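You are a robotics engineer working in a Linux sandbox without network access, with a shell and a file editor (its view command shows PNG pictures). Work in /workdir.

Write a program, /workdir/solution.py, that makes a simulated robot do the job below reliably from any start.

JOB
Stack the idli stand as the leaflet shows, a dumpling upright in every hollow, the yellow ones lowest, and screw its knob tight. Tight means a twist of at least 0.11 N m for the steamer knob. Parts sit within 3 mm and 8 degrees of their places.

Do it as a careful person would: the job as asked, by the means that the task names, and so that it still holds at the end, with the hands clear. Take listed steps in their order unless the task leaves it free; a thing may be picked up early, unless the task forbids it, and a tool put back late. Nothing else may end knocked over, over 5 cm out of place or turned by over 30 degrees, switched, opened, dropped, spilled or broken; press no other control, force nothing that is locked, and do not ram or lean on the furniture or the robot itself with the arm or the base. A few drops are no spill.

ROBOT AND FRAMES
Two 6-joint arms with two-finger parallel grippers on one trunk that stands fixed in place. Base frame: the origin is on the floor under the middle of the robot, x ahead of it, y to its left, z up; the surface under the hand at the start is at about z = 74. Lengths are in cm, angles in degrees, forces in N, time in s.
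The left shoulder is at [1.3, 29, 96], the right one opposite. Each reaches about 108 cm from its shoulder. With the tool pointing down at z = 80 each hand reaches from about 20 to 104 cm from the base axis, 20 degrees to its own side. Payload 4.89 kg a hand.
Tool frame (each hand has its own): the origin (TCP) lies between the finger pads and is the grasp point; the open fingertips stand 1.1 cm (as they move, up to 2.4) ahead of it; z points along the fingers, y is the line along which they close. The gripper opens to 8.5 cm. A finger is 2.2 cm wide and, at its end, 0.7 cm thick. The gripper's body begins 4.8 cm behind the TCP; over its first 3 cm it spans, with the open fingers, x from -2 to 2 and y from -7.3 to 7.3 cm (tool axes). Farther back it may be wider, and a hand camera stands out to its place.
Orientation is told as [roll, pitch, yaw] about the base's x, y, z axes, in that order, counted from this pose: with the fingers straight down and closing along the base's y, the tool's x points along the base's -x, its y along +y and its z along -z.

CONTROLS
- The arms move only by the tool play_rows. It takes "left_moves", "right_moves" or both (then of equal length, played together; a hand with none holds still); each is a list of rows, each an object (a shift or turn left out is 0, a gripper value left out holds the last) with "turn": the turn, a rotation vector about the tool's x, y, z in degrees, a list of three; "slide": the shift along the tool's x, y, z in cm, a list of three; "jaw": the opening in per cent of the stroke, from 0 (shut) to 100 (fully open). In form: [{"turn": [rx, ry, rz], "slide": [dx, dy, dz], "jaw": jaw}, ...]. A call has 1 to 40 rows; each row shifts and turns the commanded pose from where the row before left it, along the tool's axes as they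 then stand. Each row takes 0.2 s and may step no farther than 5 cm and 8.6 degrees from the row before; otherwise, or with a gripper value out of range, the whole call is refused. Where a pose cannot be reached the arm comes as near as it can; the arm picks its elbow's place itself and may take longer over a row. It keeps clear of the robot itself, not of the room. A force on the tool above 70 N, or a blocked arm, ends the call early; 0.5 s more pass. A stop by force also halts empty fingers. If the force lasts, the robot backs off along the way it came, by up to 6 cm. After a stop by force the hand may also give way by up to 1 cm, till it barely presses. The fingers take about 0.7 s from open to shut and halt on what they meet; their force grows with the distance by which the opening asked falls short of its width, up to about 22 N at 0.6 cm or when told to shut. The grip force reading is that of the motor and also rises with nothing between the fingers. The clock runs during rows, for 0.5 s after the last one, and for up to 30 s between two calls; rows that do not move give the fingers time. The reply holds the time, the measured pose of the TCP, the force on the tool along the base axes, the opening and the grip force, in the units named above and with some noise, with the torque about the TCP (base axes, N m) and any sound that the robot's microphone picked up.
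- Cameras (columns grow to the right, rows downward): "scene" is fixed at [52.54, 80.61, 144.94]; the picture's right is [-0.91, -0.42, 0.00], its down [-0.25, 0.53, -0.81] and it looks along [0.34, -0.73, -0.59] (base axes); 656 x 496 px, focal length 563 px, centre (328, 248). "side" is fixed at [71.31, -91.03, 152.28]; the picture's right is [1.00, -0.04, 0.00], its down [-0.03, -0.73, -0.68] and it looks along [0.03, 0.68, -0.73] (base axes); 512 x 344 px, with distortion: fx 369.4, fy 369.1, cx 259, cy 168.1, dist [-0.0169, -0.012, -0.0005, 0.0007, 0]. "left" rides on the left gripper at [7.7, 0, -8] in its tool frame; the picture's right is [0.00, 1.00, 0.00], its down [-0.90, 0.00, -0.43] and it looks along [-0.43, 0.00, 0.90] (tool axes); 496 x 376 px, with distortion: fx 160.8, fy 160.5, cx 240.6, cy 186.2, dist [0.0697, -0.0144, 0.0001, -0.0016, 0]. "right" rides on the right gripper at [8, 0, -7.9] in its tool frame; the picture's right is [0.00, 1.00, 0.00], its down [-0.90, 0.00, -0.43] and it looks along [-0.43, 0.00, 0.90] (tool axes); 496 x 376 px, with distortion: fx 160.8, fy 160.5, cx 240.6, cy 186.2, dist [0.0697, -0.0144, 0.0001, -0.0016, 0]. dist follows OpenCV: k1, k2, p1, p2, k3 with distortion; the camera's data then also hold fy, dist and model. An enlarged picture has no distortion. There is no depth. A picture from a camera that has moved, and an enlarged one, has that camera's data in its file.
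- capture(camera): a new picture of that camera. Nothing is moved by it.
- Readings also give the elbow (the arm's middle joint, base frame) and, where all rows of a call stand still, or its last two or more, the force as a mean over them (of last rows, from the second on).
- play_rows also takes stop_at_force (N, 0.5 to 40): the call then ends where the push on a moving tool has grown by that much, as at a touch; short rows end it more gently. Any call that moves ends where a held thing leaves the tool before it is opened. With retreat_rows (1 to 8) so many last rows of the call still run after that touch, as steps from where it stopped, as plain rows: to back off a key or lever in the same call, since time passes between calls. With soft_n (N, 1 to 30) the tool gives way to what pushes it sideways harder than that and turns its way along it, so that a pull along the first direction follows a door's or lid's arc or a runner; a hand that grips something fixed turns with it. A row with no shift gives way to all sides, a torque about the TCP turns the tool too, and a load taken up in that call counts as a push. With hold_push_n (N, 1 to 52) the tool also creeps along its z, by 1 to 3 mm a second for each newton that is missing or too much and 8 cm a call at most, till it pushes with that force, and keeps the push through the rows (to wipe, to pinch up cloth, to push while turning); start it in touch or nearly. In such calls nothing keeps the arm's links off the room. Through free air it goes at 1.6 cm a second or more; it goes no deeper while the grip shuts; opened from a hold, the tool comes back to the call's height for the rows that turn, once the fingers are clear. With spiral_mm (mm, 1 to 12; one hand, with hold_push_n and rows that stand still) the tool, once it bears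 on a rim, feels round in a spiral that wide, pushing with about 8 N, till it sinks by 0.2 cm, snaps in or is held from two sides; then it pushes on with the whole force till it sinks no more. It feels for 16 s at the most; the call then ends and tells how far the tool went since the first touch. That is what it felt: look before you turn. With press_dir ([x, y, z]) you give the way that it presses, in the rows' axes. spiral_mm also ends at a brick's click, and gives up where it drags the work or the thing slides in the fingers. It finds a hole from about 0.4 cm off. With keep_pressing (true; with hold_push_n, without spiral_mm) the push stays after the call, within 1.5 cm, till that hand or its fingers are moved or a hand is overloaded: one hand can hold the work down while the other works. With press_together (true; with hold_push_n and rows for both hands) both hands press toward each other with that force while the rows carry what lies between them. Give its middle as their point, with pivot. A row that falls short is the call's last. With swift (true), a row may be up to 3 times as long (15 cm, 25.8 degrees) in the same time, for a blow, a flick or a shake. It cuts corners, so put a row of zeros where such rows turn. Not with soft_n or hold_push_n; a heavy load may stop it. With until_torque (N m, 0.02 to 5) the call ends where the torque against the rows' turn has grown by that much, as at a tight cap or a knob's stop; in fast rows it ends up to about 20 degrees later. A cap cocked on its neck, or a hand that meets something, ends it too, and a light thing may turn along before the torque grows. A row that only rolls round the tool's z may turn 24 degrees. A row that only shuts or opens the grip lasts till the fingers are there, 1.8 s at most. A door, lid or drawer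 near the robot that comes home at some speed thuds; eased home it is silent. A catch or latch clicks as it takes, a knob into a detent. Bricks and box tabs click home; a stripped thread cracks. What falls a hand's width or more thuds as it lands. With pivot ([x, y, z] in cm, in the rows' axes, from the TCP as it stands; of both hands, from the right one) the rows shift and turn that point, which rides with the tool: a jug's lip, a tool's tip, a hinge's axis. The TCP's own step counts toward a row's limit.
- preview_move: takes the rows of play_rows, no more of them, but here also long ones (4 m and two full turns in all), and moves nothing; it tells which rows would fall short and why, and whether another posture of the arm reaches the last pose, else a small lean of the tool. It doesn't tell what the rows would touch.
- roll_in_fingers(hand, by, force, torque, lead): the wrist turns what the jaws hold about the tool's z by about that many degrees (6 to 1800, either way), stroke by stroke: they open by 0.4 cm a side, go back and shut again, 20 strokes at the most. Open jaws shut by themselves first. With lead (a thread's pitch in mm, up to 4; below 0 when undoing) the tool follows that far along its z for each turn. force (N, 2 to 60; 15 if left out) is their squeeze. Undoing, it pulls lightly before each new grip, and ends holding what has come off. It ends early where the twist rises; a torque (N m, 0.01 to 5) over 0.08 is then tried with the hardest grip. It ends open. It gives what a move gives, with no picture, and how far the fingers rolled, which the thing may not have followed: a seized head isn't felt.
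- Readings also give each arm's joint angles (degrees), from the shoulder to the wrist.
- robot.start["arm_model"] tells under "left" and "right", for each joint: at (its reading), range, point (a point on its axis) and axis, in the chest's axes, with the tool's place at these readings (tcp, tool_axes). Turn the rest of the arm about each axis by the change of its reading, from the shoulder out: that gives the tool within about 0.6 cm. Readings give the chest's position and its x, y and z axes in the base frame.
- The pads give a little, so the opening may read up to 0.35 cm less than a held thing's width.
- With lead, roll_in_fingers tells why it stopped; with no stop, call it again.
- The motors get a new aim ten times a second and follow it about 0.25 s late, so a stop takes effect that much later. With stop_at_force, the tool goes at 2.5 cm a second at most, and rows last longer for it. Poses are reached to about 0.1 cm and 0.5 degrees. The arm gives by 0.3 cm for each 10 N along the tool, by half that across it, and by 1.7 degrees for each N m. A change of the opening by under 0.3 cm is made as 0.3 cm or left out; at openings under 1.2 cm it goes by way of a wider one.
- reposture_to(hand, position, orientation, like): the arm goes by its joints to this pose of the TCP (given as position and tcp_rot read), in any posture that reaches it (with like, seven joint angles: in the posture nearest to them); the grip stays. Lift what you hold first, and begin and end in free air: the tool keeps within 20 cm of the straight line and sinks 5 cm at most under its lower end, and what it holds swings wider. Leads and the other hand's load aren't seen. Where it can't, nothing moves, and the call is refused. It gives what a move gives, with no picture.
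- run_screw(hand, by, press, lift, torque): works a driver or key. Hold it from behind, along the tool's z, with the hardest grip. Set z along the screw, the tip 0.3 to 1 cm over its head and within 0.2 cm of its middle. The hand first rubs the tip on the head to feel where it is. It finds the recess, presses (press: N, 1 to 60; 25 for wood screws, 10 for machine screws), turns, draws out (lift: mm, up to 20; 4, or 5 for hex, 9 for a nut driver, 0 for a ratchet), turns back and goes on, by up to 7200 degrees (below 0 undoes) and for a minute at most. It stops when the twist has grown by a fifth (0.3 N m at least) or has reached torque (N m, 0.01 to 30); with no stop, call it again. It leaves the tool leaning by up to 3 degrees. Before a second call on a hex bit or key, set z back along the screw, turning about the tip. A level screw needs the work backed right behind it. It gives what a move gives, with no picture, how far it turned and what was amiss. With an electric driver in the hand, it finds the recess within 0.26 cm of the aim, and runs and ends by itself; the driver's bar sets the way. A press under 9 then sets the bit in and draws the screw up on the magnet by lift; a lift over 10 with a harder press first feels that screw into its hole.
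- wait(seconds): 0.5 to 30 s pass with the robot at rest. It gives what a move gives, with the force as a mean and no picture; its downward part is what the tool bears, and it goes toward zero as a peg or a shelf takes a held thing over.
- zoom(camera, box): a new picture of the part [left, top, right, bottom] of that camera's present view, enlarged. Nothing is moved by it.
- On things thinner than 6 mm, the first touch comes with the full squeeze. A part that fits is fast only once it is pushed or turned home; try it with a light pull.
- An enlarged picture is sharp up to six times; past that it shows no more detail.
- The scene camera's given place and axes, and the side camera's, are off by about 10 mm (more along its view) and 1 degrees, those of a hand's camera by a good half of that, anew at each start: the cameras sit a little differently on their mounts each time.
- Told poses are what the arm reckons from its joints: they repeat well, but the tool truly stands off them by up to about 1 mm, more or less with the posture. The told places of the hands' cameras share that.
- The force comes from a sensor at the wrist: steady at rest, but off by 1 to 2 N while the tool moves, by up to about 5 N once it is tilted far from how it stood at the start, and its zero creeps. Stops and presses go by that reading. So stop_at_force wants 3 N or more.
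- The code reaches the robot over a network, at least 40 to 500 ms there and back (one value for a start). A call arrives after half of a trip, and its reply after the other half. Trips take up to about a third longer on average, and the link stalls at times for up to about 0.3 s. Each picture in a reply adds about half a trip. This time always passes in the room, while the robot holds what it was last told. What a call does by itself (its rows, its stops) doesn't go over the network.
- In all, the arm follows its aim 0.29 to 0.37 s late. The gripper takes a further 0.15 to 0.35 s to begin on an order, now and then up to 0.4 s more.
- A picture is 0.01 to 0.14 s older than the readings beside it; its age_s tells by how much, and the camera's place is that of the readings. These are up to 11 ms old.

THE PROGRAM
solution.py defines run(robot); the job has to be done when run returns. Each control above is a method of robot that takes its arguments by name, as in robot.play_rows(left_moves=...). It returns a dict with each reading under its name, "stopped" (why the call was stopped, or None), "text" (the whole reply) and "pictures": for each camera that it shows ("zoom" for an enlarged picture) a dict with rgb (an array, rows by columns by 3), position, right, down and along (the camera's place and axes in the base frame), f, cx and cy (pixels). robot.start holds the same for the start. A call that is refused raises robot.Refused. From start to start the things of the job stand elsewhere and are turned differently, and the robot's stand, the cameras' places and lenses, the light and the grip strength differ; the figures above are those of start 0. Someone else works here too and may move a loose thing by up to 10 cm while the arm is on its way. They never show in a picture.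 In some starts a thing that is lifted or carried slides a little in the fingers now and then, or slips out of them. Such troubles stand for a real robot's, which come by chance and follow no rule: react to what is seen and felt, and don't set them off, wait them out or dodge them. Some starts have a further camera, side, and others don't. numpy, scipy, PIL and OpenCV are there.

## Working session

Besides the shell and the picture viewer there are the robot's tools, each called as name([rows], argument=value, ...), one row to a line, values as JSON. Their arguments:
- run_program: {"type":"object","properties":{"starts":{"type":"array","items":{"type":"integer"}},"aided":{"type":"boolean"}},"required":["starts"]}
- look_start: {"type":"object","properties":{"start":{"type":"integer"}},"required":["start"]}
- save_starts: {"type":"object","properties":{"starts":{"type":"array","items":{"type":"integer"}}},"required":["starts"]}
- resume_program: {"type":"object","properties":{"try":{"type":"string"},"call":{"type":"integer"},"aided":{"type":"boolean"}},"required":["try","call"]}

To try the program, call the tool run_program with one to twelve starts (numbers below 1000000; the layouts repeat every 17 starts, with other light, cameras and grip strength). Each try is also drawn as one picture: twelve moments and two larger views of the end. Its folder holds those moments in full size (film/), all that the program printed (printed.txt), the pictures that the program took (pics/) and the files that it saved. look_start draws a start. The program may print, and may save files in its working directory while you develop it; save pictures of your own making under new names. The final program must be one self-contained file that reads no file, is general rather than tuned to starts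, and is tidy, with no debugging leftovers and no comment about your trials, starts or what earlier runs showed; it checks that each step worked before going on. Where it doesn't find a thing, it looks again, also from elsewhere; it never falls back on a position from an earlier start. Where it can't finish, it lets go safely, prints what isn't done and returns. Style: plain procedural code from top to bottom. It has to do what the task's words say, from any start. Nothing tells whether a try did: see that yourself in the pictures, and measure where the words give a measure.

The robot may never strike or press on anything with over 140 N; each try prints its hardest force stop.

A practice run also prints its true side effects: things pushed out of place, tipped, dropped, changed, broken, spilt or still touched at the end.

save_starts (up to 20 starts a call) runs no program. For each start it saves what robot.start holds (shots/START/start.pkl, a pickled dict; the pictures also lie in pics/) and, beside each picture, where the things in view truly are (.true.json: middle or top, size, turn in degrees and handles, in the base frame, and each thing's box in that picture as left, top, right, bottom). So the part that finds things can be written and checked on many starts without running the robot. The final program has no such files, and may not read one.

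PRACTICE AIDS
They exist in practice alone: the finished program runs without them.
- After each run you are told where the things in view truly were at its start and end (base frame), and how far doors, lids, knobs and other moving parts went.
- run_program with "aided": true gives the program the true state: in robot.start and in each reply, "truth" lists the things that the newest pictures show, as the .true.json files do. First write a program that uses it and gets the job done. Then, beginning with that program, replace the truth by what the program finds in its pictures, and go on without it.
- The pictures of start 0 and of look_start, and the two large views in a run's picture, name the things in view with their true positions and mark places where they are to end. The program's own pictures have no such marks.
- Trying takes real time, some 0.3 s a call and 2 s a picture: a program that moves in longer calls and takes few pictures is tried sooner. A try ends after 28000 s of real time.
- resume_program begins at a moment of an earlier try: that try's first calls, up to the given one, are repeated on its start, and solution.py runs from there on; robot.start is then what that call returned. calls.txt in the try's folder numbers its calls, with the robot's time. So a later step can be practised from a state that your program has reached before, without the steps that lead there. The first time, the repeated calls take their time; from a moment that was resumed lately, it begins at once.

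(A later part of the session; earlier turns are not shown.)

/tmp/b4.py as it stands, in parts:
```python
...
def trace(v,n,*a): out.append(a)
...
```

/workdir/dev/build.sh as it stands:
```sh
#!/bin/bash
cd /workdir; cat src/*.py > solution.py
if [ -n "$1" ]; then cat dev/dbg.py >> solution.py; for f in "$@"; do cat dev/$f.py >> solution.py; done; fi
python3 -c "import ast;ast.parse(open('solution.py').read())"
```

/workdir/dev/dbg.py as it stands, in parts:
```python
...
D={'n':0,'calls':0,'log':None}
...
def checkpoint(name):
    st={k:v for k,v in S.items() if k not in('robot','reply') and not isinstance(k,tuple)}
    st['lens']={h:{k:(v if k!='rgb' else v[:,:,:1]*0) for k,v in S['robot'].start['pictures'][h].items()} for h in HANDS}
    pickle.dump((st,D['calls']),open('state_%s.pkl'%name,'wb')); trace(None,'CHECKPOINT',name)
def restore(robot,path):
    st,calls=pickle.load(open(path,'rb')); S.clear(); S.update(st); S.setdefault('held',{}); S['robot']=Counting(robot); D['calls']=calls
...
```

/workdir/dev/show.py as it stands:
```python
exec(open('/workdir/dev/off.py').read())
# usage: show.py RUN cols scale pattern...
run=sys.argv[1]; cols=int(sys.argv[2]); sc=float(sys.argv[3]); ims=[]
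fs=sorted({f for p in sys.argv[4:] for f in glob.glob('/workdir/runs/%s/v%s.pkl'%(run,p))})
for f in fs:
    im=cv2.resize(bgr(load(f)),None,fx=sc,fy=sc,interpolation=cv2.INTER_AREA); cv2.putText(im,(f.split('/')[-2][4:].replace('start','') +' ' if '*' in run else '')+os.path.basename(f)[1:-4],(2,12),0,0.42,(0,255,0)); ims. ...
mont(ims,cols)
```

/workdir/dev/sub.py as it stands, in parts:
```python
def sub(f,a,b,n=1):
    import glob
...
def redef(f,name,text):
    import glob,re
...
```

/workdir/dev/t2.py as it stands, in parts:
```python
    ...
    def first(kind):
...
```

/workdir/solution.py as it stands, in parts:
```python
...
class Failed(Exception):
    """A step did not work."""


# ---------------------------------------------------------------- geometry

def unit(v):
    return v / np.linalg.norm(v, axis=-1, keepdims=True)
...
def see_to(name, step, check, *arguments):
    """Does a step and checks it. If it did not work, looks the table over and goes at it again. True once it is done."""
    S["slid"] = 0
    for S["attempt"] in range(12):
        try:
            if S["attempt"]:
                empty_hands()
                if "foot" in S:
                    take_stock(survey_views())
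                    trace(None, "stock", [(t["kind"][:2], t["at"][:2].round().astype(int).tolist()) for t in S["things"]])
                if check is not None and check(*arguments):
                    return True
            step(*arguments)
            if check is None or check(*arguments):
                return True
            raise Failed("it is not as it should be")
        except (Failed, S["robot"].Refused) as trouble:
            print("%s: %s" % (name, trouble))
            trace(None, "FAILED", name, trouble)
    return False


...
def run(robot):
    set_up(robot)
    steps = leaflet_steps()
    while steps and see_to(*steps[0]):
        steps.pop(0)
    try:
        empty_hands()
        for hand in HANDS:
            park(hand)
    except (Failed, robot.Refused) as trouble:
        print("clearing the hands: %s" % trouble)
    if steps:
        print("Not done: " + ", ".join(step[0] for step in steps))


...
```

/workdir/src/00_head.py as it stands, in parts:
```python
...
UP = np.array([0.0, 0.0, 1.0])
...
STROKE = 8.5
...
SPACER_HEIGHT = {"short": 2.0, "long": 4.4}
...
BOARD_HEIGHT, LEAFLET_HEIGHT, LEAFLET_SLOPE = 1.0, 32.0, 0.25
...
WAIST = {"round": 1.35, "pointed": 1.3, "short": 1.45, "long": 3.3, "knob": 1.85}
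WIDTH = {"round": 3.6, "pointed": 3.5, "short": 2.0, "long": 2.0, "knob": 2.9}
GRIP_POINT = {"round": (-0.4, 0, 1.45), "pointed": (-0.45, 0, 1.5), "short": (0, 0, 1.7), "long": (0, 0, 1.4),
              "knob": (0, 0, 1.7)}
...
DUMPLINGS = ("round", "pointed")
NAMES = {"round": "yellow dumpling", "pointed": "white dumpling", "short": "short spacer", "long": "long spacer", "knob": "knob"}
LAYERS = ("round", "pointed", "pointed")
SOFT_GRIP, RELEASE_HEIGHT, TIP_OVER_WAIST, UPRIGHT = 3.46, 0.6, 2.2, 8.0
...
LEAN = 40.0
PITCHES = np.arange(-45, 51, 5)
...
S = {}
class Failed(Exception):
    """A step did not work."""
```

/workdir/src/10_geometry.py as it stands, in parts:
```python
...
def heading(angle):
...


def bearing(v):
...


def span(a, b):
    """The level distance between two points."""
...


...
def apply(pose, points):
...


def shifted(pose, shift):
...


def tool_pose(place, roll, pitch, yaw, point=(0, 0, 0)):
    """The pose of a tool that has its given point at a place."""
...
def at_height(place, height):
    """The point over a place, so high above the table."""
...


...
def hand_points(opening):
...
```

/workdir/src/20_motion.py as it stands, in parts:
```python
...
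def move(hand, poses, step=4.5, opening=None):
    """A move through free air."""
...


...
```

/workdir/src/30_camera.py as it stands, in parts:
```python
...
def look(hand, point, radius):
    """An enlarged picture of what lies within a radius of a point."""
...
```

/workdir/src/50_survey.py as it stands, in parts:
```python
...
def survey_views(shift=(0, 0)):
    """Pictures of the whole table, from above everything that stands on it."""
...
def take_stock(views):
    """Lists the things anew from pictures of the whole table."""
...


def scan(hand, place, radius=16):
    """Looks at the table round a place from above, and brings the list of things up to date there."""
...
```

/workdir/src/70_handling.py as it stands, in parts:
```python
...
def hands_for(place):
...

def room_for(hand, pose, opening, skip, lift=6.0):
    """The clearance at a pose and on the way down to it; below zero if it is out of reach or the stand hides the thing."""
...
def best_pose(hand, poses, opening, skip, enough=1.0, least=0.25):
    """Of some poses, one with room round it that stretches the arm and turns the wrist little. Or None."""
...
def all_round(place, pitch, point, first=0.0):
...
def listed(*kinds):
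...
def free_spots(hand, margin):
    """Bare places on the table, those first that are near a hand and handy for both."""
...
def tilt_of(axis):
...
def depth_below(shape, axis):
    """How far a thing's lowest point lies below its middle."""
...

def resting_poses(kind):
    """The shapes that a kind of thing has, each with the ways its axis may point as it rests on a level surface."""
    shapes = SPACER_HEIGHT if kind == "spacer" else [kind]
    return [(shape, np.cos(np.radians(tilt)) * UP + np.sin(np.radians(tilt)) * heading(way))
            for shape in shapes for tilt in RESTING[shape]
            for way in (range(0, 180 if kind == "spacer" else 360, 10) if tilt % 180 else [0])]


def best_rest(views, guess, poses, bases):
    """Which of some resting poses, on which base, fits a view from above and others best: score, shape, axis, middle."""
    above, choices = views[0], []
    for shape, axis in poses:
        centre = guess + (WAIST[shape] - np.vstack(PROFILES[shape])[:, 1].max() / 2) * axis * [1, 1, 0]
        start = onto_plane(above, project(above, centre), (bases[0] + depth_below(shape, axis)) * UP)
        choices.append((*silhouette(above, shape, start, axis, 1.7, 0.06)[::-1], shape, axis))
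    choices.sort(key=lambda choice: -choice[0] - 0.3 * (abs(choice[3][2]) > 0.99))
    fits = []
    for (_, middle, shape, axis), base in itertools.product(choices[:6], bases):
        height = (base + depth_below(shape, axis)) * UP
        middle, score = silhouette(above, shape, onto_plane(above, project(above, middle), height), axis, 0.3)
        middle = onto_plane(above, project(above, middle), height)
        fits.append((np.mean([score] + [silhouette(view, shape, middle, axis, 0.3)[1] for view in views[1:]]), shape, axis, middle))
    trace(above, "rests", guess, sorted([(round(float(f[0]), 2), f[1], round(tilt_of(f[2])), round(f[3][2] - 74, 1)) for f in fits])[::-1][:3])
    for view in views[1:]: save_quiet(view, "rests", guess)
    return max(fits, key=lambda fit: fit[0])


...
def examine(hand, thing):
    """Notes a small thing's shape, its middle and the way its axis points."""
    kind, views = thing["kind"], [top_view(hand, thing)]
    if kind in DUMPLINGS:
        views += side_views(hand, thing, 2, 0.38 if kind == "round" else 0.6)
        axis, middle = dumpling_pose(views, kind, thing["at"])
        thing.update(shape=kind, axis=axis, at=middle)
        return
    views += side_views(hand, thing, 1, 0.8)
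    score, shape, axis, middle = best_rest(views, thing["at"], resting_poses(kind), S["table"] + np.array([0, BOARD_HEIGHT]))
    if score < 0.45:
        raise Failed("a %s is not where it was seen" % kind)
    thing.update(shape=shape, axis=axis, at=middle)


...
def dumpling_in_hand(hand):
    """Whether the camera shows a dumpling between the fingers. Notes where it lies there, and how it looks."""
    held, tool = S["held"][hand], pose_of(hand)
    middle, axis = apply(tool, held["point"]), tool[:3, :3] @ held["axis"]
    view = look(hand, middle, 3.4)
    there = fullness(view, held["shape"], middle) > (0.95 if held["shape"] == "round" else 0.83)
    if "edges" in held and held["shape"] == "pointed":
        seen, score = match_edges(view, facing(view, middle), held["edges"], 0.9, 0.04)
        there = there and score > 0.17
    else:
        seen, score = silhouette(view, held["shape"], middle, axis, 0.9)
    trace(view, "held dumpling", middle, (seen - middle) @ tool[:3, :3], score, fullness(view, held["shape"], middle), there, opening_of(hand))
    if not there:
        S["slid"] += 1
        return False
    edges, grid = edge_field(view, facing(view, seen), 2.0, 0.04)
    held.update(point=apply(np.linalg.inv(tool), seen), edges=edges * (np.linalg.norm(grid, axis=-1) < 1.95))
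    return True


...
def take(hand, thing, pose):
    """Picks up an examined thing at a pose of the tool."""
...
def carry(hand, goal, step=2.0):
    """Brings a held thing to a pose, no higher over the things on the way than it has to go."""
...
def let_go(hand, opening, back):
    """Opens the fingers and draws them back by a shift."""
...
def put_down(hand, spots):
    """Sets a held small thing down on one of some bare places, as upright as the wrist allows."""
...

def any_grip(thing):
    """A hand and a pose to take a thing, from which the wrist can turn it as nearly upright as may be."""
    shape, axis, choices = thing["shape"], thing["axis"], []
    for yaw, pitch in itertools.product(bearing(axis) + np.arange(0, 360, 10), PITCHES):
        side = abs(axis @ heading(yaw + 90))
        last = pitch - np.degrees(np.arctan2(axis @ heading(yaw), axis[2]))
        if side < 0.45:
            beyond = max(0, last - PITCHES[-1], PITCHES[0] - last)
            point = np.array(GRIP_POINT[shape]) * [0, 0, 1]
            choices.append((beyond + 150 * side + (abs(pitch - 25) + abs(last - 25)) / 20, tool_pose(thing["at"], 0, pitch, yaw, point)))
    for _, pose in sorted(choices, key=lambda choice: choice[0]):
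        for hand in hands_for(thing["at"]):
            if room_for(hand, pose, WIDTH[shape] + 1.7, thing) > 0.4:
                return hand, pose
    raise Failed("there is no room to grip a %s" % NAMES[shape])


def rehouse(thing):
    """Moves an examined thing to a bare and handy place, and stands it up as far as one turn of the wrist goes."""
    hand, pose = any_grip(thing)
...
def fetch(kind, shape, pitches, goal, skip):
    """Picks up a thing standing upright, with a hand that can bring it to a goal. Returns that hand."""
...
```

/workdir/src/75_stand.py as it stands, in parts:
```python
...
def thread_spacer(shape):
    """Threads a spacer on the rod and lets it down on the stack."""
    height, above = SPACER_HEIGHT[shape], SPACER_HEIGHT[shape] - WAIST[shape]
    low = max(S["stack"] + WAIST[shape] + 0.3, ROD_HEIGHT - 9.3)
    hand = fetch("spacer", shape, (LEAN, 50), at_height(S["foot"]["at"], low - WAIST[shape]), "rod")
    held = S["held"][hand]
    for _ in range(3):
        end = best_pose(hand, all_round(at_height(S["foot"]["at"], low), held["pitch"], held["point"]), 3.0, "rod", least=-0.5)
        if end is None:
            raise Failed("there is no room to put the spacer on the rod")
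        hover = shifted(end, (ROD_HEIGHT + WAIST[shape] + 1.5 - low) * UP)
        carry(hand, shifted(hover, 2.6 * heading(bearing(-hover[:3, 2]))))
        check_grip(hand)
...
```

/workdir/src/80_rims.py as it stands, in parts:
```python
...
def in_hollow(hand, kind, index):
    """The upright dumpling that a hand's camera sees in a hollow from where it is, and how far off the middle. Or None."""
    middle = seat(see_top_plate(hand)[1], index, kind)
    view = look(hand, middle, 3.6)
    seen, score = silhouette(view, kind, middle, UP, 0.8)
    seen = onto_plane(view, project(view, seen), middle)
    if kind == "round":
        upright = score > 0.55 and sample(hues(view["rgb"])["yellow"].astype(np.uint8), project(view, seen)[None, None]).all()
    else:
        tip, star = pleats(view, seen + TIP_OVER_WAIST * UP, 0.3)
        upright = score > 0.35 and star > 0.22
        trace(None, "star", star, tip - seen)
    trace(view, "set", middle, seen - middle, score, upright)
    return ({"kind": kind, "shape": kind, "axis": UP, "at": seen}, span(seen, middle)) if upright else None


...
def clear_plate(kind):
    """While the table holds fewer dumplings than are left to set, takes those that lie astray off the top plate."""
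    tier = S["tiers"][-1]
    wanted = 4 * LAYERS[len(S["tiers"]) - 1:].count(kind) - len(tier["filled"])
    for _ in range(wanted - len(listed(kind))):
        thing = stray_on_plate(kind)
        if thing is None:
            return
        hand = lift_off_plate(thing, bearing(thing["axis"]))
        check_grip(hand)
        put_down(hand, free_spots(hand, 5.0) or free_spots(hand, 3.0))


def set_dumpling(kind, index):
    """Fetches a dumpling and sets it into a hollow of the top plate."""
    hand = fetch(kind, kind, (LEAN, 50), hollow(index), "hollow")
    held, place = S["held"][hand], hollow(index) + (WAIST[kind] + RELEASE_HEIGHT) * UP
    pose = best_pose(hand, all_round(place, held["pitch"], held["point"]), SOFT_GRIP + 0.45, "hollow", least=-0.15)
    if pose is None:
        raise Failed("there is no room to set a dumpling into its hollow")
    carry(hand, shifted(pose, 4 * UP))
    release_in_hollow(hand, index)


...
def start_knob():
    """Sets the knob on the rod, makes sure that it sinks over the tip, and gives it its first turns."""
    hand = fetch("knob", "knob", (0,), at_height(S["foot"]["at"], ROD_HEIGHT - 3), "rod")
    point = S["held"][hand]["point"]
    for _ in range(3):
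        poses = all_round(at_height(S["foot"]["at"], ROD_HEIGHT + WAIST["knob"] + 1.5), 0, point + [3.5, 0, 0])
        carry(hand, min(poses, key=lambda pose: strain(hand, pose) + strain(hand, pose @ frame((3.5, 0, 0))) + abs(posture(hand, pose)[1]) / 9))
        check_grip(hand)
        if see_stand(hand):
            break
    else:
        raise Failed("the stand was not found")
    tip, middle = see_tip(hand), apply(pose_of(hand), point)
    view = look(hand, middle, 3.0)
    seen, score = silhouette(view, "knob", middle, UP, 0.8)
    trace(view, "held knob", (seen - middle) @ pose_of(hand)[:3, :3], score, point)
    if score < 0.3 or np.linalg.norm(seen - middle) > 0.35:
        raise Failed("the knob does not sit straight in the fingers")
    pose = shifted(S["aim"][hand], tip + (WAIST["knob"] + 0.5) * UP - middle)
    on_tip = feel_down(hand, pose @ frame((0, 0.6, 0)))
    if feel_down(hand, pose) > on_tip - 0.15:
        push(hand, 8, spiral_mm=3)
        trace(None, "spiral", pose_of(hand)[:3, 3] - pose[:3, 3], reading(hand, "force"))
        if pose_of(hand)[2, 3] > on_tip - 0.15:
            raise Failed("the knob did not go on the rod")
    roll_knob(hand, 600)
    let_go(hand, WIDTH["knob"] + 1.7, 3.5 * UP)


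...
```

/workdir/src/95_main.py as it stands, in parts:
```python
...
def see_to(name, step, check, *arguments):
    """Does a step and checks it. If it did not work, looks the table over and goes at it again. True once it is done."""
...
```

```bash
cd /workdir; cat > /tmp/p3.py <<'E'
exec(open('/workdir/dev/sub.py').read())
sub('70','there = there and score > 0.17','there = there and score > 0.17 + 0.15 * np.linalg.norm(seen - middle)')
sub('80','score > 0.35 and star > 0.22','score > 0.35 and star > 0.17')
sub('80','''    for _ in range(wanted - len(listed(kind))):
''','''    for _ in range(6 if len(listed(kind)) < wanted else 0):
''')
sub('80','While the table holds fewer','If the table holds fewer')
E
python3 /tmp/p3.py; cat > dev/t3.py <<'E'

def run(robot):
    restore(robot,'/workdir/runs/038_start38/state_plate_1.pkl')
    def T(name): return [(t['name'][:5],t['centre'],t['tilt']) for t in D['truth'] if name in t['name']]
    for kind,shape,tilt,drop in (('spacer','long',80,3),('spacer','short',80,1),('knob','knob',0,12)):
        hand=fetch(kind,shape,(LEAN,),at_height(S['foot']['at'],14),'rod'); held=S['held'][hand]
        spot=free_spots(hand,6.0)[0]
        pose=best_pose(hand,all_round(spot+(1.5+drop)*UP,max(-45,held['pitch']-max(tilt,50)),held['point']),4.0,None,least=-0.1)
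        carry(hand,shifted(pose,3*UP)); move(hand,[pose]); let_go(hand,5.0,5*UP)
        move(hand,[shifted(S['aim'][hand],8*UP)],opening=STROKE)
        S['things'].append({'kind':'stray','at':spot})
        trace(look(hand,spot,12),'dropped',shape,spot,T(shape))
    checkpoint('dropped')
    take_stock(survey_views())
    trace(None, "stock", [(t["kind"][:2], t["at"][:2].round().astype(int).tolist()) for t in S["things"]],T('spacer'),T('knob'))
E
dev/build.sh full t3
```

```text
(no output)
```

resume_program(try="038_start38", call=111, aided=true)

```text
start 38: the program ran to its end; ended at 395 s after 90 calls; force stops 0; side effects: none; picture: runs/042_start38/film.png
truly, at the start (base frame, cm): steamer foot middle [75.6, -2.1, 81.9], turned 177.0 degrees; short spacer middle [79.5, -12.0, 75.0], turned 169.0 degrees; steamer plate middle [72.0, 17.0, 75.2], turned -90.0 degrees; round dumpling middle [74.3, -46.7, 76.5], turned 13.0 degrees; round dumpling middle [89.7, -4.0, 75.5], turned 48.0 degrees; round dumpling middle [88.3, -14.6, 75.5], turned -44.0 degrees; round dumpling middle [66.0, -53.8, 75.5], turned 42.0 degrees; long spacer middle [70.5, -13.4, 76.2], turned 134.0 degrees; steamer plate middle [81.2, 42.3, 75.2], turned -63.0 degrees; pointed dumpling middle [66.8, -29.9, 76.8], turned -91.0 degrees; pointed dumpling middle [100.2, -39.4, 75.8], turned -98.0 degrees; pointed dumpling middle [78.2, -20.9, 76.8], turned -45.0 degrees; pointed dumpling middle [98.6, -32.9, 75.8], turned 73.0 degrees; long spacer middle [61.9, -11.1, 76.2], turned -33.0 degrees; steamer plate middle [92.0, 24.0, 75.2], turned -50.0 degrees; pointed dumpling middle [68.8, -50.6, 75.6], turned -28.0 degrees
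truly, at the end (base frame, cm): steamer foot middle [75.6, -2.1, 81.9], turned 177.0 degrees; steamer plate middle [75.7, -2.1, 77.2], turned -90.0 degrees; round dumpling middle [74.3, -46.7, 76.5], turned 13.0 degrees; round dumpling middle [89.7, -4.0, 75.5], turned 48.0 degrees; round dumpling middle [88.3, -14.6, 75.5], turned -44.0 degrees; round dumpling middle [66.0, -53.8, 75.5], turned 42.0 degrees; long spacer middle [65.9, 14.9, 74.9], turned 55.0 degrees; steamer plate middle [81.2, 42.3, 75.2], turned -63.0 degrees; pointed dumpling middle [66.8, -29.9, 76.8], turned -91.0 degrees; pointed dumpling middle [100.2, -39.4, 75.8], turned -98.0 degrees; pointed dumpling middle [78.2, -20.9, 76.8], turned -45.0 degrees; pointed dumpling middle [98.6, -32.9, 75.8], turned 73.0 degrees; long spacer middle [61.9, -11.1, 76.2], turned -33.0 degrees; steamer plate middle [92.0, 24.0, 75.2], turned -50.0 degrees; pointed dumpling middle [68.8, -50.6, 75.6], turned -28.0 degrees; pointed dumpling middle [91.8, -27.5, 75.8], turned 8.0 degrees
```

```bash
cd /workdir; grep -E "dropped|stock|rests" runs/042_start38/log.txt | cut -c1-600; python3 dev/show.py 042_start38 3 0.8 '*dropped'
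```

```text
1 c118 t216 rests [ 71.09 -12.77  75.64] [(0.84, 'long', 0, 3.2), (0.63, 'long', 0, 4.2), (0.45, 'short', 0, 1.4)]
6 c131 t243 dropped long [66.   16.   73.94] [('long ', [65.9, 14.9, 74.9], 90), ('long ', [61.9, -11.1, 76.2], 0)]
7 c137 t254 rests [ 62.11 -11.22  75.64] [(0.86, 'long', 0, 3.2), (0.65, 'long', 0, 4.2), (0.61, 'short', 0, 2.4)]
9 c143 t269 rests [96.88  5.87 75.64] [(0.85, 'short', 0, 1.4), (0.57, 'short', 0, 2.4), (0.49, 'long', 0, 3.2)]
14 c158 t305 dropped short [74.   14.   73.94] []
15 c165 t320 rests [ 92.64 -48.26  75.64] [(0.8, 'knob', 0, 1.8), (0.6, 'knob', 180, 1.7), (0.58, 'knob', 180, 0.7)]
20 c179 t356 dropped knob [66.   28.   73.94] []
21 c179 t356 CHECKPOINT dropped
22 c201 t395 stock [('fo', [76, -2]), ('pl', [92, 24]), ('pl', [82, 42]), ('ro', [88, -15]), ('po', [87, -39]), ('po', [98, -13]), ('ro', [90, -4]), ('po', [92, -28]), ('po', [98, -33]), ('po', [100, -39]), ('sp', [63, -11]), ('po', [78, -21]), ('ro', [66, -54]), ('po', [67, -30]), ('po', [69, -50]), ('ro', [75, -47]), ('st', [66, 15]), ('st', [74, 14]), ('st', [73, 34]), ('kn', [72, 33])] [('long ', [65.9, 14.9, 74.9], 90), ('long ', [61.9, -11.1, 76.2], 0)] []
```

View /tmp/v0.png

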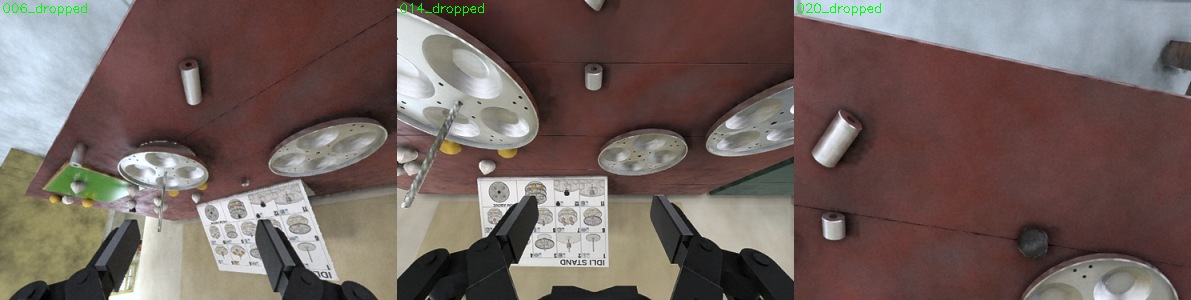

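```bash
cd /workdir; cat > /tmp/p4.py <<'E'
exec(open('/workdir/dev/sub.py').read())
redef('70','find','''
def find(shape):
    """A loose thing that may have a shape, just seen from above, and the hand that saw it.

    Those nearest the stand come first. Spacers and the knob are easily taken for each other when they lie on their sides.
    """
    kinds = ("spacer", "knob", "stray") if shape in RESTING else (shape,)
    for shift in ((0, 0), (-6, 9), (5, -9), None):
        for _ in range(6):
            things = [thing for thing in listed(*kinds) if thing.get("shape", shape) == shape]
            if not things:
                break
            thing = min(things, key=lambda thing: span(thing["at"], S["foot"]["at"]) + 200 * thing.get("misses", 0)
                        + 300 * (thing["kind"] != kind_of(shape)))
            hand = hands_for(thing["at"])[0]
            scan(hand, thing["at"], 22 if shape == "plate" else 16)
            if any(thing is other for other in S["things"]):
                thing["misses"] = thing.get("misses", 0) + 1
                return thing, hand
        if shift is not None:
            take_stock(survey_views(shift))
    raise Failed("no %s was found" % NAMES[shape])
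''')
sub('70','''def find(shape):''','''def kind_of(shape):
    return "spacer" if shape in SPACER_HEIGHT else shape


def find(shape):''')
redef('70','resting_poses','''
def resting_poses():
    """The shapes of the spacers and the knob, each with the ways its axis may point as it rests on a level surface."""
    return [(shape, np.cos(np.radians(tilt)) * UP + np.sin(np.radians(tilt)) * heading(way))
            for shape in RESTING for tilt in RESTING[shape]
            for way in (range(0, 360 if shape == "knob" else 180, 10) if tilt % 180 else [0])]
''')
sub('70','''def best_rest(views, guess, poses, bases):
    """Which of some resting poses, on which base, fits a view from above and others best: score, shape, axis, middle."""
    above, choices = views[0], []
    for shape, axis in poses:''','''def best_rest(views, guess):
    """Which resting pose, on the table or the board, fits a view from above and others best: score, shape, axis, middle."""
    above, bases, choices = views[0], S["table"] + np.array([0, BOARD_HEIGHT]), []
    for shape, axis in resting_poses():''')
sub('70','product(choices[:6], bases)','product(choices[:8], bases)')
sub('70','''best_rest(views, thing["at"], resting_poses(kind), S["table"] + np.array([0, BOARD_HEIGHT]))''','''best_rest(views, thing["at"])''')
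sub('70','''        raise Failed("a %s is not where it was seen" % kind)
    thing.update(shape=shape, axis=axis, at=middle)''','''        raise Failed("a part is not where it was seen")
    thing.update(kind=kind_of(shape), shape=shape, axis=axis, at=middle)''')
redef('70','any_grip','''
def any_grip(thing):
    """A hand and a pose to take a thing, from which the wrist can turn it as nearly upright as may be."""
    shape, axis, choices = thing["shape"], thing["axis"], []
    point, ground = np.array(GRIP_POINT[shape]) * [0, 0, 1], thing["at"][2] - depth_below(shape, axis)
    for yaw, pitch in itertools.product(bearing(axis) + np.arange(0, 360, 10), PITCHES):
        side = abs(axis @ heading(yaw + 90))
        last = pitch - np.degrees(np.arctan2(axis @ heading(yaw), axis[2]))
        if side < 0.45:
            beyond = max(0, last - PITCHES[-1], PITCHES[0] - last)
            pose = tool_pose(thing["at"], 0, pitch, yaw, point)
            pose = shifted(pose, max(0.0, ground + 0.1 - apply(pose, hand_points(WIDTH[shape]))[:, 2].min()) * UP)
            choices.append((beyond + 150 * side + (abs(pitch - 25) + abs(last - 25)) / 20, pose))
    for _, pose in sorted(choices, key=lambda choice: choice[0]):
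        for hand in hands_for(thing["at"]):
            if room_for(hand, pose, WIDTH[shape] + 1.7, thing) > 0.4:
                return hand, pose
    raise Failed("there is no room to grip a %s" % NAMES[shape])
''')
redef('70','fetch','''
def fetch(shape, pitches, goal, skip):
    """Picks up a thing standing upright, with a hand that can bring it to a goal. Returns that hand."""
    for _ in range(10):
        thing, hand = find(shape)
        examine(hand, thing)
        upright = tilt_of(thing["axis"]) < UPRIGHT
        if upright and thing["shape"] != shape:
            thing["misses"] = 0
            continue
        for hand, pitch in itertools.product(hands_for(thing["at"]), pitches) if upright else ():
            pose = best_pose(hand, all_round(thing["at"], pitch, GRIP_POINT[shape]), WIDTH[shape] + 1.7, thing)
            ends = all_round(goal + WAIST[shape] * UP, pitch, GRIP_POINT[shape])
            if pose is not None and best_pose(hand, ends, WIDTH[shape] + 0.4, skip, least=-0.5 if skip == "rod" else 0.05) is not None:
                take(hand, thing, pose)
                return hand
        rehouse(thing)["misses"] = -1
    raise Failed("no %s could be picked up" % NAMES[shape])
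''')
sub('75','fetch("spacer", shape,','fetch(shape,')
sub('80','fetch(kind, kind,','fetch(kind,')
sub('80','fetch("knob", "knob",','fetch("knob",')
sub('00','"knob": "knob"}','"knob": "knob",\n         "plate": "plate"}')
E
python3 /tmp/p4.py; cat > dev/t4.py <<'E'

def run(robot):
    restore(robot,'/workdir/runs/042_start38/state_dropped.pkl')
    take_stock(survey_views())
    def park_it(shape):
        hand=fetch(shape,(LEAN,) if shape!='knob' else (0,),at_height(S['foot']['at'],14),'rod')
        put_down(hand,free_spots(hand,5.0))
    print(see_to('short',park_it,None,'short'))
    min(listed('spacer'),key=lambda t:span(t['at'],(62,-11)))['shape']='x'
    print(see_to('long',park_it,None,'long'))
    print(see_to('knob',park_it,None,'knob'))
    for turn in (0,1):
        thing,hand=find('knob'); examine(hand,thing)
        if turn==0: pose=best_pose(hand,all_round(thing['at'],45,(0,0,1.7)),4.6,thing)
        else: hand,pose=any_grip(dict(thing,axis=thing['axis']*[1,1,1])) if 0 else (hand,best_pose(hand,[tool_pose(thing['at']+0.3*UP,0,45,bearing(thing['axis'])+180,(0,0,1.7))],4.6,None,least=-9))
        take(hand,thing,pose); S['held'][hand]['pitch']=-45; put_down(hand,free_spots(hand,5.0))
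        trace(None,'turned')
    print(see_to('knob2',park_it,None,'knob'))
E
dev/build.sh full t4; grep -c . runs/042_start38/calls.txt
```

```text
201
```

resume_program(try="042_start38", call=179)

```text
start 38: the program ran to its end; ended at 908 s after 280 calls; force stops 0; side effects: none; picture: runs/043_start38/film.png
truly, at the start (base frame, cm): steamer foot middle [75.6, -2.1, 81.9], turned 177.0 degrees; short spacer middle [79.5, -12.0, 75.0], turned 169.0 degrees; steamer plate middle [72.0, 17.0, 75.2], turned -90.0 degrees; round dumpling middle [74.3, -46.7, 76.5], turned 13.0 degrees; round dumpling middle [89.7, -4.0, 75.5], turned 48.0 degrees; round dumpling middle [88.3, -14.6, 75.5], turned -44.0 degrees; round dumpling middle [66.0, -53.8, 75.5], turned 42.0 degrees; long spacer middle [70.5, -13.4, 76.2], turned 134.0 degrees; steamer plate middle [81.2, 42.3, 75.2], turned -63.0 degrees; pointed dumpling middle [66.8, -29.9, 76.8], turned -91.0 degrees; pointed dumpling middle [100.2, -39.4, 75.8], turned -98.0 degrees; pointed dumpling middle [78.2, -20.9, 76.8], turned -45.0 degrees; pointed dumpling middle [98.6, -32.9, 75.8], turned 73.0 degrees; long spacer middle [61.9, -11.1, 76.2], turned -33.0 degrees; steamer plate middle [92.0, 24.0, 75.2], turned -50.0 degrees; pointed dumpling middle [68.8, -50.6, 75.6], turned -28.0 degrees
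truly, at the end (base frame, cm): steamer foot middle [75.6, -2.1, 81.9], turned 177.0 degrees; steamer plate middle [75.7, -2.1, 77.2], turned -90.0 degrees; round dumpling middle [74.3, -46.7, 76.5], turned 13.0 degrees; round dumpling middle [89.7, -4.0, 75.5], turned 48.0 degrees; round dumpling middle [88.3, -14.6, 75.5], turned -44.0 degrees; round dumpling middle [66.0, -53.8, 75.5], turned 42.0 degrees; long spacer middle [66.0, 22.1, 76.2], turned 49.0 degrees; steamer plate middle [81.2, 42.3, 75.2], turned -63.0 degrees; pointed dumpling middle [66.8, -29.9, 76.8], turned -91.0 degrees; pointed dumpling middle [100.2, -39.4, 75.8], turned -98.0 degrees; pointed dumpling middle [78.2, -20.9, 76.8], turned -45.0 degrees; pointed dumpling middle [98.6, -32.9, 75.8], turned 73.0 degrees; long spacer middle [61.9, -11.1, 76.2], turned -33.0 degrees; steamer plate middle [92.0, 24.0, 75.2], turned -50.0 degrees; pointed dumpling middle [68.8, -50.6, 75.6], turned -28.0 degrees; pointed dumpling middle [91.8, -27.5, 75.8], turned 8.0 degrees
True
True
True
True
```

```bash
cd /workdir; grep -vE "carry|stock" runs/043_start38/log.txt | cut -c1-170
```

```text
1 c209 t412 rests [74.16 14.05 75.64] [(0.84, 'short', 90, 0.9), (0.7, 'short', 90, 0.9), (0.49, 'short', 90, 0.9)]
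3 c211 t420 sight short [-0.07 -0.03  0.  ] 0.84
4 c215 t425 squeeze 0 1.85 21.5
6 c221 t441 put down -45.00 9.90 [74.   14.   73.94]
7 c227 t451 rests [74.06 14.22 75.64] [(0.87, 'short', 0, 1.4), (0.54, 'short', 0, 2.4), (0.51, 'long', 0, 3.2)]
9 c229 t459 sight short [-0.02 -0.09  0.  ] 0.96
10 c233 t465 squeeze 0 1.85 21.0
12 c239 t474 put down 40.10 0.00 [74.   14.   73.94]
13 c239 t474 CHECKPOINT short
14 c245 t485 rests [74.04 13.86 75.64] [(0.88, 'short', 0, 1.4), (0.56, 'short', 0, 2.4), (0.49, 'long', 0, 3.2)]
16 c253 t502 rests [72.46 33.19 75.64] [(0.59, 'knob', 67, 1.5), (0.56, 'knob', 67, 1.5), (0.43, 'knob', 90, 1.4)]
18 c255 t510 sight knob [0.06 0.04 0.  ] 0.58
19 c259 t516 squeeze 0 2.89 21.3
21 c262 t524 REPLY play_rows stopped in row 5 (left hand): the force on the tool changed by as much [] [(8.51, 0.1, [0.5, 0.0, -0.8]), (2.89, 20.5, [0.5, 0.2, 1.9])]
22 c265 t529 put down -42.10 0.37 [66.   12.   73.94]
23 c271 t540 rests [66.   11.66 75.64] [(0.7, 'knob', 0, 1.8), (0.52, 'knob', 180, 1.7), (0.49, 'knob', 180, 0.7)]
25 c299 t592 rests [65.72 15.23 75.64] [(0.68, 'long', 90, 0.9), (0.65, 'long', 90, 0.9), (0.46, 'long', 90, 1.9)]
27 c301 t598 sight long [-0.11  0.    0.  ] 0.65
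28 c305 t604 squeeze 0 1.85 21.3
30 c311 t617 put down 50.00 24.90 [66.   22.   73.94]
31 c319 t628 rests [65.63 22.72 75.64] [(0.9, 'long', 90, 0.9), (0.67, 'long', 90, 0.9), (0.65, 'long', 90, 0.9)]
33 c321 t638 sight long [ 0.01 -0.02  0.  ] 0.78
34 c325 t643 squeeze 0 1.85 20.9
36 c331 t657 put down -44.60 0.10 [66.   22.   73.94]
37 c337 t668 rests [66.32 22.06 75.64] [(0.87, 'long', 0, 3.2), (0.64, 'short', 0, 2.4), (0.62, 'long', 0, 4.2)]
39 c339 t675 sight long [-0.05 -0.    0.  ] 0.94
40 c343 t681 squeeze 0 2.00 21.1
42 c349 t690 put down 39.50 0.23 [66.   22.   73.94]
43 c349 t690 CHECKPOINT long
44 c355 t702 rests [65.93 11.71 75.64] [(0.7, 'knob', 0, 1.8), (0.55, 'knob', 180, 0.7), (0.53, 'knob', 180, 1.7)]
46 c357 t708 sight knob [-0.01 -0.05  0.  ] 0.70
47 c361 t714 squeeze 0 2.85 20.3
49 c367 t723 put down -0.10 0.00 [66.   12.   73.94]
50 c367 t723 CHECKPOINT knob
51 c373 t733 rests [66.   12.24 75.64] [(0.7, 'knob', 0, 1.8), (0.53, 'knob', 180, 1.7), (0.44, 'knob', 180, 0.7)]
53 c375 t740 sight knob [ 0.05 -0.01  0.  ] 0.69
54 c379 t746 squeeze 0 2.89 20.7
56 c385 t760 put down -45 90.20 [66.   12.   73.94]
57 c385 t760 turned 
58 c391 t771 rests [66.15 11.91 75.64] [(0.64, 'knob', 90, 1.4), (0.48, 'knob', 90, 2.4), (0.46, 'knob', 67, 1.5)]
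60 c393 t778 sight knob [-0.06 -0.01  0.  ] 0.68
61 c397 t784 squeeze 0 2.81 20.9
63 c400 t793 REPLY play_rows stopped in row 4 (left hand): the force on the tool changed by as much [] [(8.51, 0.1, [0.2, 0.6, -0.4]), (2.81, 20.6, [-1.1, 1.1, 0.6])]
64 c403 t798 put down -45 179.75 [66.   12.   73.94]
65 c403 t798 turned 
66 c411 t811 rests [65.81 12.07 75.64] [(0.69, 'knob', 180, 0.7), (0.56, 'knob', 0, 1.8), (0.52, 'knob', 180, 1.7)]
68 c413 t819 sight knob [-0.06 -0.01  0.1 ] 0.67
69 c417 t825 squeeze 0 2.85 21.5
71 c423 t838 put down 50.00 89.90 [66.   12.   73.94]
72 c429 t849 rests [65.78 12.04 75.64] [(0.7, 'knob', 90, 1.4), (0.5, 'knob', 67, 1.5), (0.43, 'knob', 67, 1.5)]
74 c431 t857 sight knob [ 0.05  0.05 -0.12] 0.66
75 c435 t863 squeeze 0 2.85 20.9
77 c441 t876 put down 50.00 0.29 [66.   12.   73.94]
78 c447 t887 rests [66.19 11.91 75.64] [(0.68, 'knob', 0, 1.8), (0.53, 'knob', 180, 1.7), (0.53, 'knob', 180, 0.7)]
80 c449 t892 sight knob [ 0.02 -0.06  0.  ] 0.66
81 c453 t898 squeeze 0 2.89 20.5
83 c459 t907 put down 0.20 0.30 [66.   12.   73.94]
84 c459 t907 CHECKPOINT knob2
```

```bash
cd /workdir; cat > dev/strip.py <<'E'
import ast,glob,sys
src=''.join(open(f).read() for f in sorted(glob.glob('/workdir/src/*.py')))
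DBG={'trace','save_quiet','drift','checkpoint'}
isdbg=lambda n: isinstance(n,ast.Expr) and isinstance(n.value,ast.Call) and getattr(n.value.func,'id','') in DBG
drop=set()
for n in ast.walk(ast.parse(src)):
    if isdbg(n) or (isinstance(n,ast.For) and all(isdbg(b) for b in n.body)): drop|=set(range(n.lineno,n.end_lineno+1))
out=''.join(l for i,l in enumerate(src.splitlines(True),1) if i not in drop)
tree=ast.parse(out)
open(sys.argv[1] if len(sys.argv)>1 else '/workdir/solution.py','w').write(out)
import builtins
top={t.id for n in tree.body if isinstance(n,ast.Assign) for x in n.targets for t in ast.walk(x) if isinstance(t,ast.Name)}|{n.name for n in tree.body if isinstance(n,(ast.FunctionDef,ast.ClassDef))}
imp={(a.asname or a.name) for n in tree.body if isinstance(n,(ast.Import,ast.ImportFrom)) for a in n.names}
used={n.id for n in ast.walk(tree) if isinstance(n,ast.Name) and isinstance(n.ctx,ast.Load)}
print('unused top:',sorted((top|imp)-used-{'run'}))
for f in tree.body:
    if isinstance(f,ast.FunctionDef):
        st={n.id for n in ast.walk(f) if isinstance(n,ast.Name) and isinstance(n.ctx,ast.Store)}|{a.arg for n in ast.walk(f) if isinstance(n,ast.arguments) for a in n.args+n.kwonlyargs+[x for x in (n.vararg,n.kwarg) if x]}|{n.name for n in ast.walk(f) if isinstance(n,(ast.FunctionDef,ast.ExceptHandler)) and n is not f and n.name}
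        ld={n.id for n in ast.walk(f) if isinstance(n,ast.Name) and isinstance(n.ctx,ast.Load)}
        if st-ld-{'_'}: print('unused in',f.name,sorted(st-ld-{'_'}))
        if ld-st-top-imp-set(dir(builtins)): print('UNDEFINED in',f.name,sorted(ld-st-top-imp-set(dir(builtins))))
        if st&top: print('shadows in',f.name,sorted(st&top))
print(len(out.splitlines()),'lines; long:',[i for i,l in enumerate(out.splitlines(),1) if len(l)>130])
E
cat > dev/build.sh <<'E'
#!/bin/bash
cd /workdir
if [ -z "$1" ]; then python3 dev/strip.py; exit; fi
cat src/*.py dev/dbg.py > solution.py; for f in "$@"; do cat dev/$f.py >> solution.py; done
python3 -c "import ast;ast.parse(open('solution.py').read())"
E
cat > /tmp/p5.py <<'E'
exec(open('/workdir/dev/sub.py').read())
sub('95','except (Failed, S["robot"].Refused) as trouble:','except (S["robot"].Refused, *TROUBLES) as trouble:')
sub('95','except (Failed, robot.Refused) as trouble:','except (robot.Refused, *TROUBLES) as trouble:')
sub('00','''    """A step did not work."""
''','''    """A step did not work."""


# A picture that shows nothing of what was looked for may also leave a fit without data.
TROUBLES = (Failed, ValueError, IndexError, cv2.error)
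''')
sub('95','trace(None, "FAILED", name, trouble)','trace(None, "FAILED", name, trouble, "" if isinstance(trouble, Failed) else "EXC " + __import__("traceback").format_exc()[-900:])')
E
python3 /tmp/p5.py; dev/build.sh; cp solution.py /tmp/clean_043.py; dev/build.sh full
```

```text
unused top: []
shadows in match_holes ['apart']
unused in take_stock ['old']
shadows in room_for ['lift']
unused in plate_in_hand ['change']
unused in in_hollow ['tip']
2079 lines; long: [653, 1028, 1149, 1203, 1313, 1361, 1413, 1449, 1494, 1660, 1839, 1947, 2062]
```

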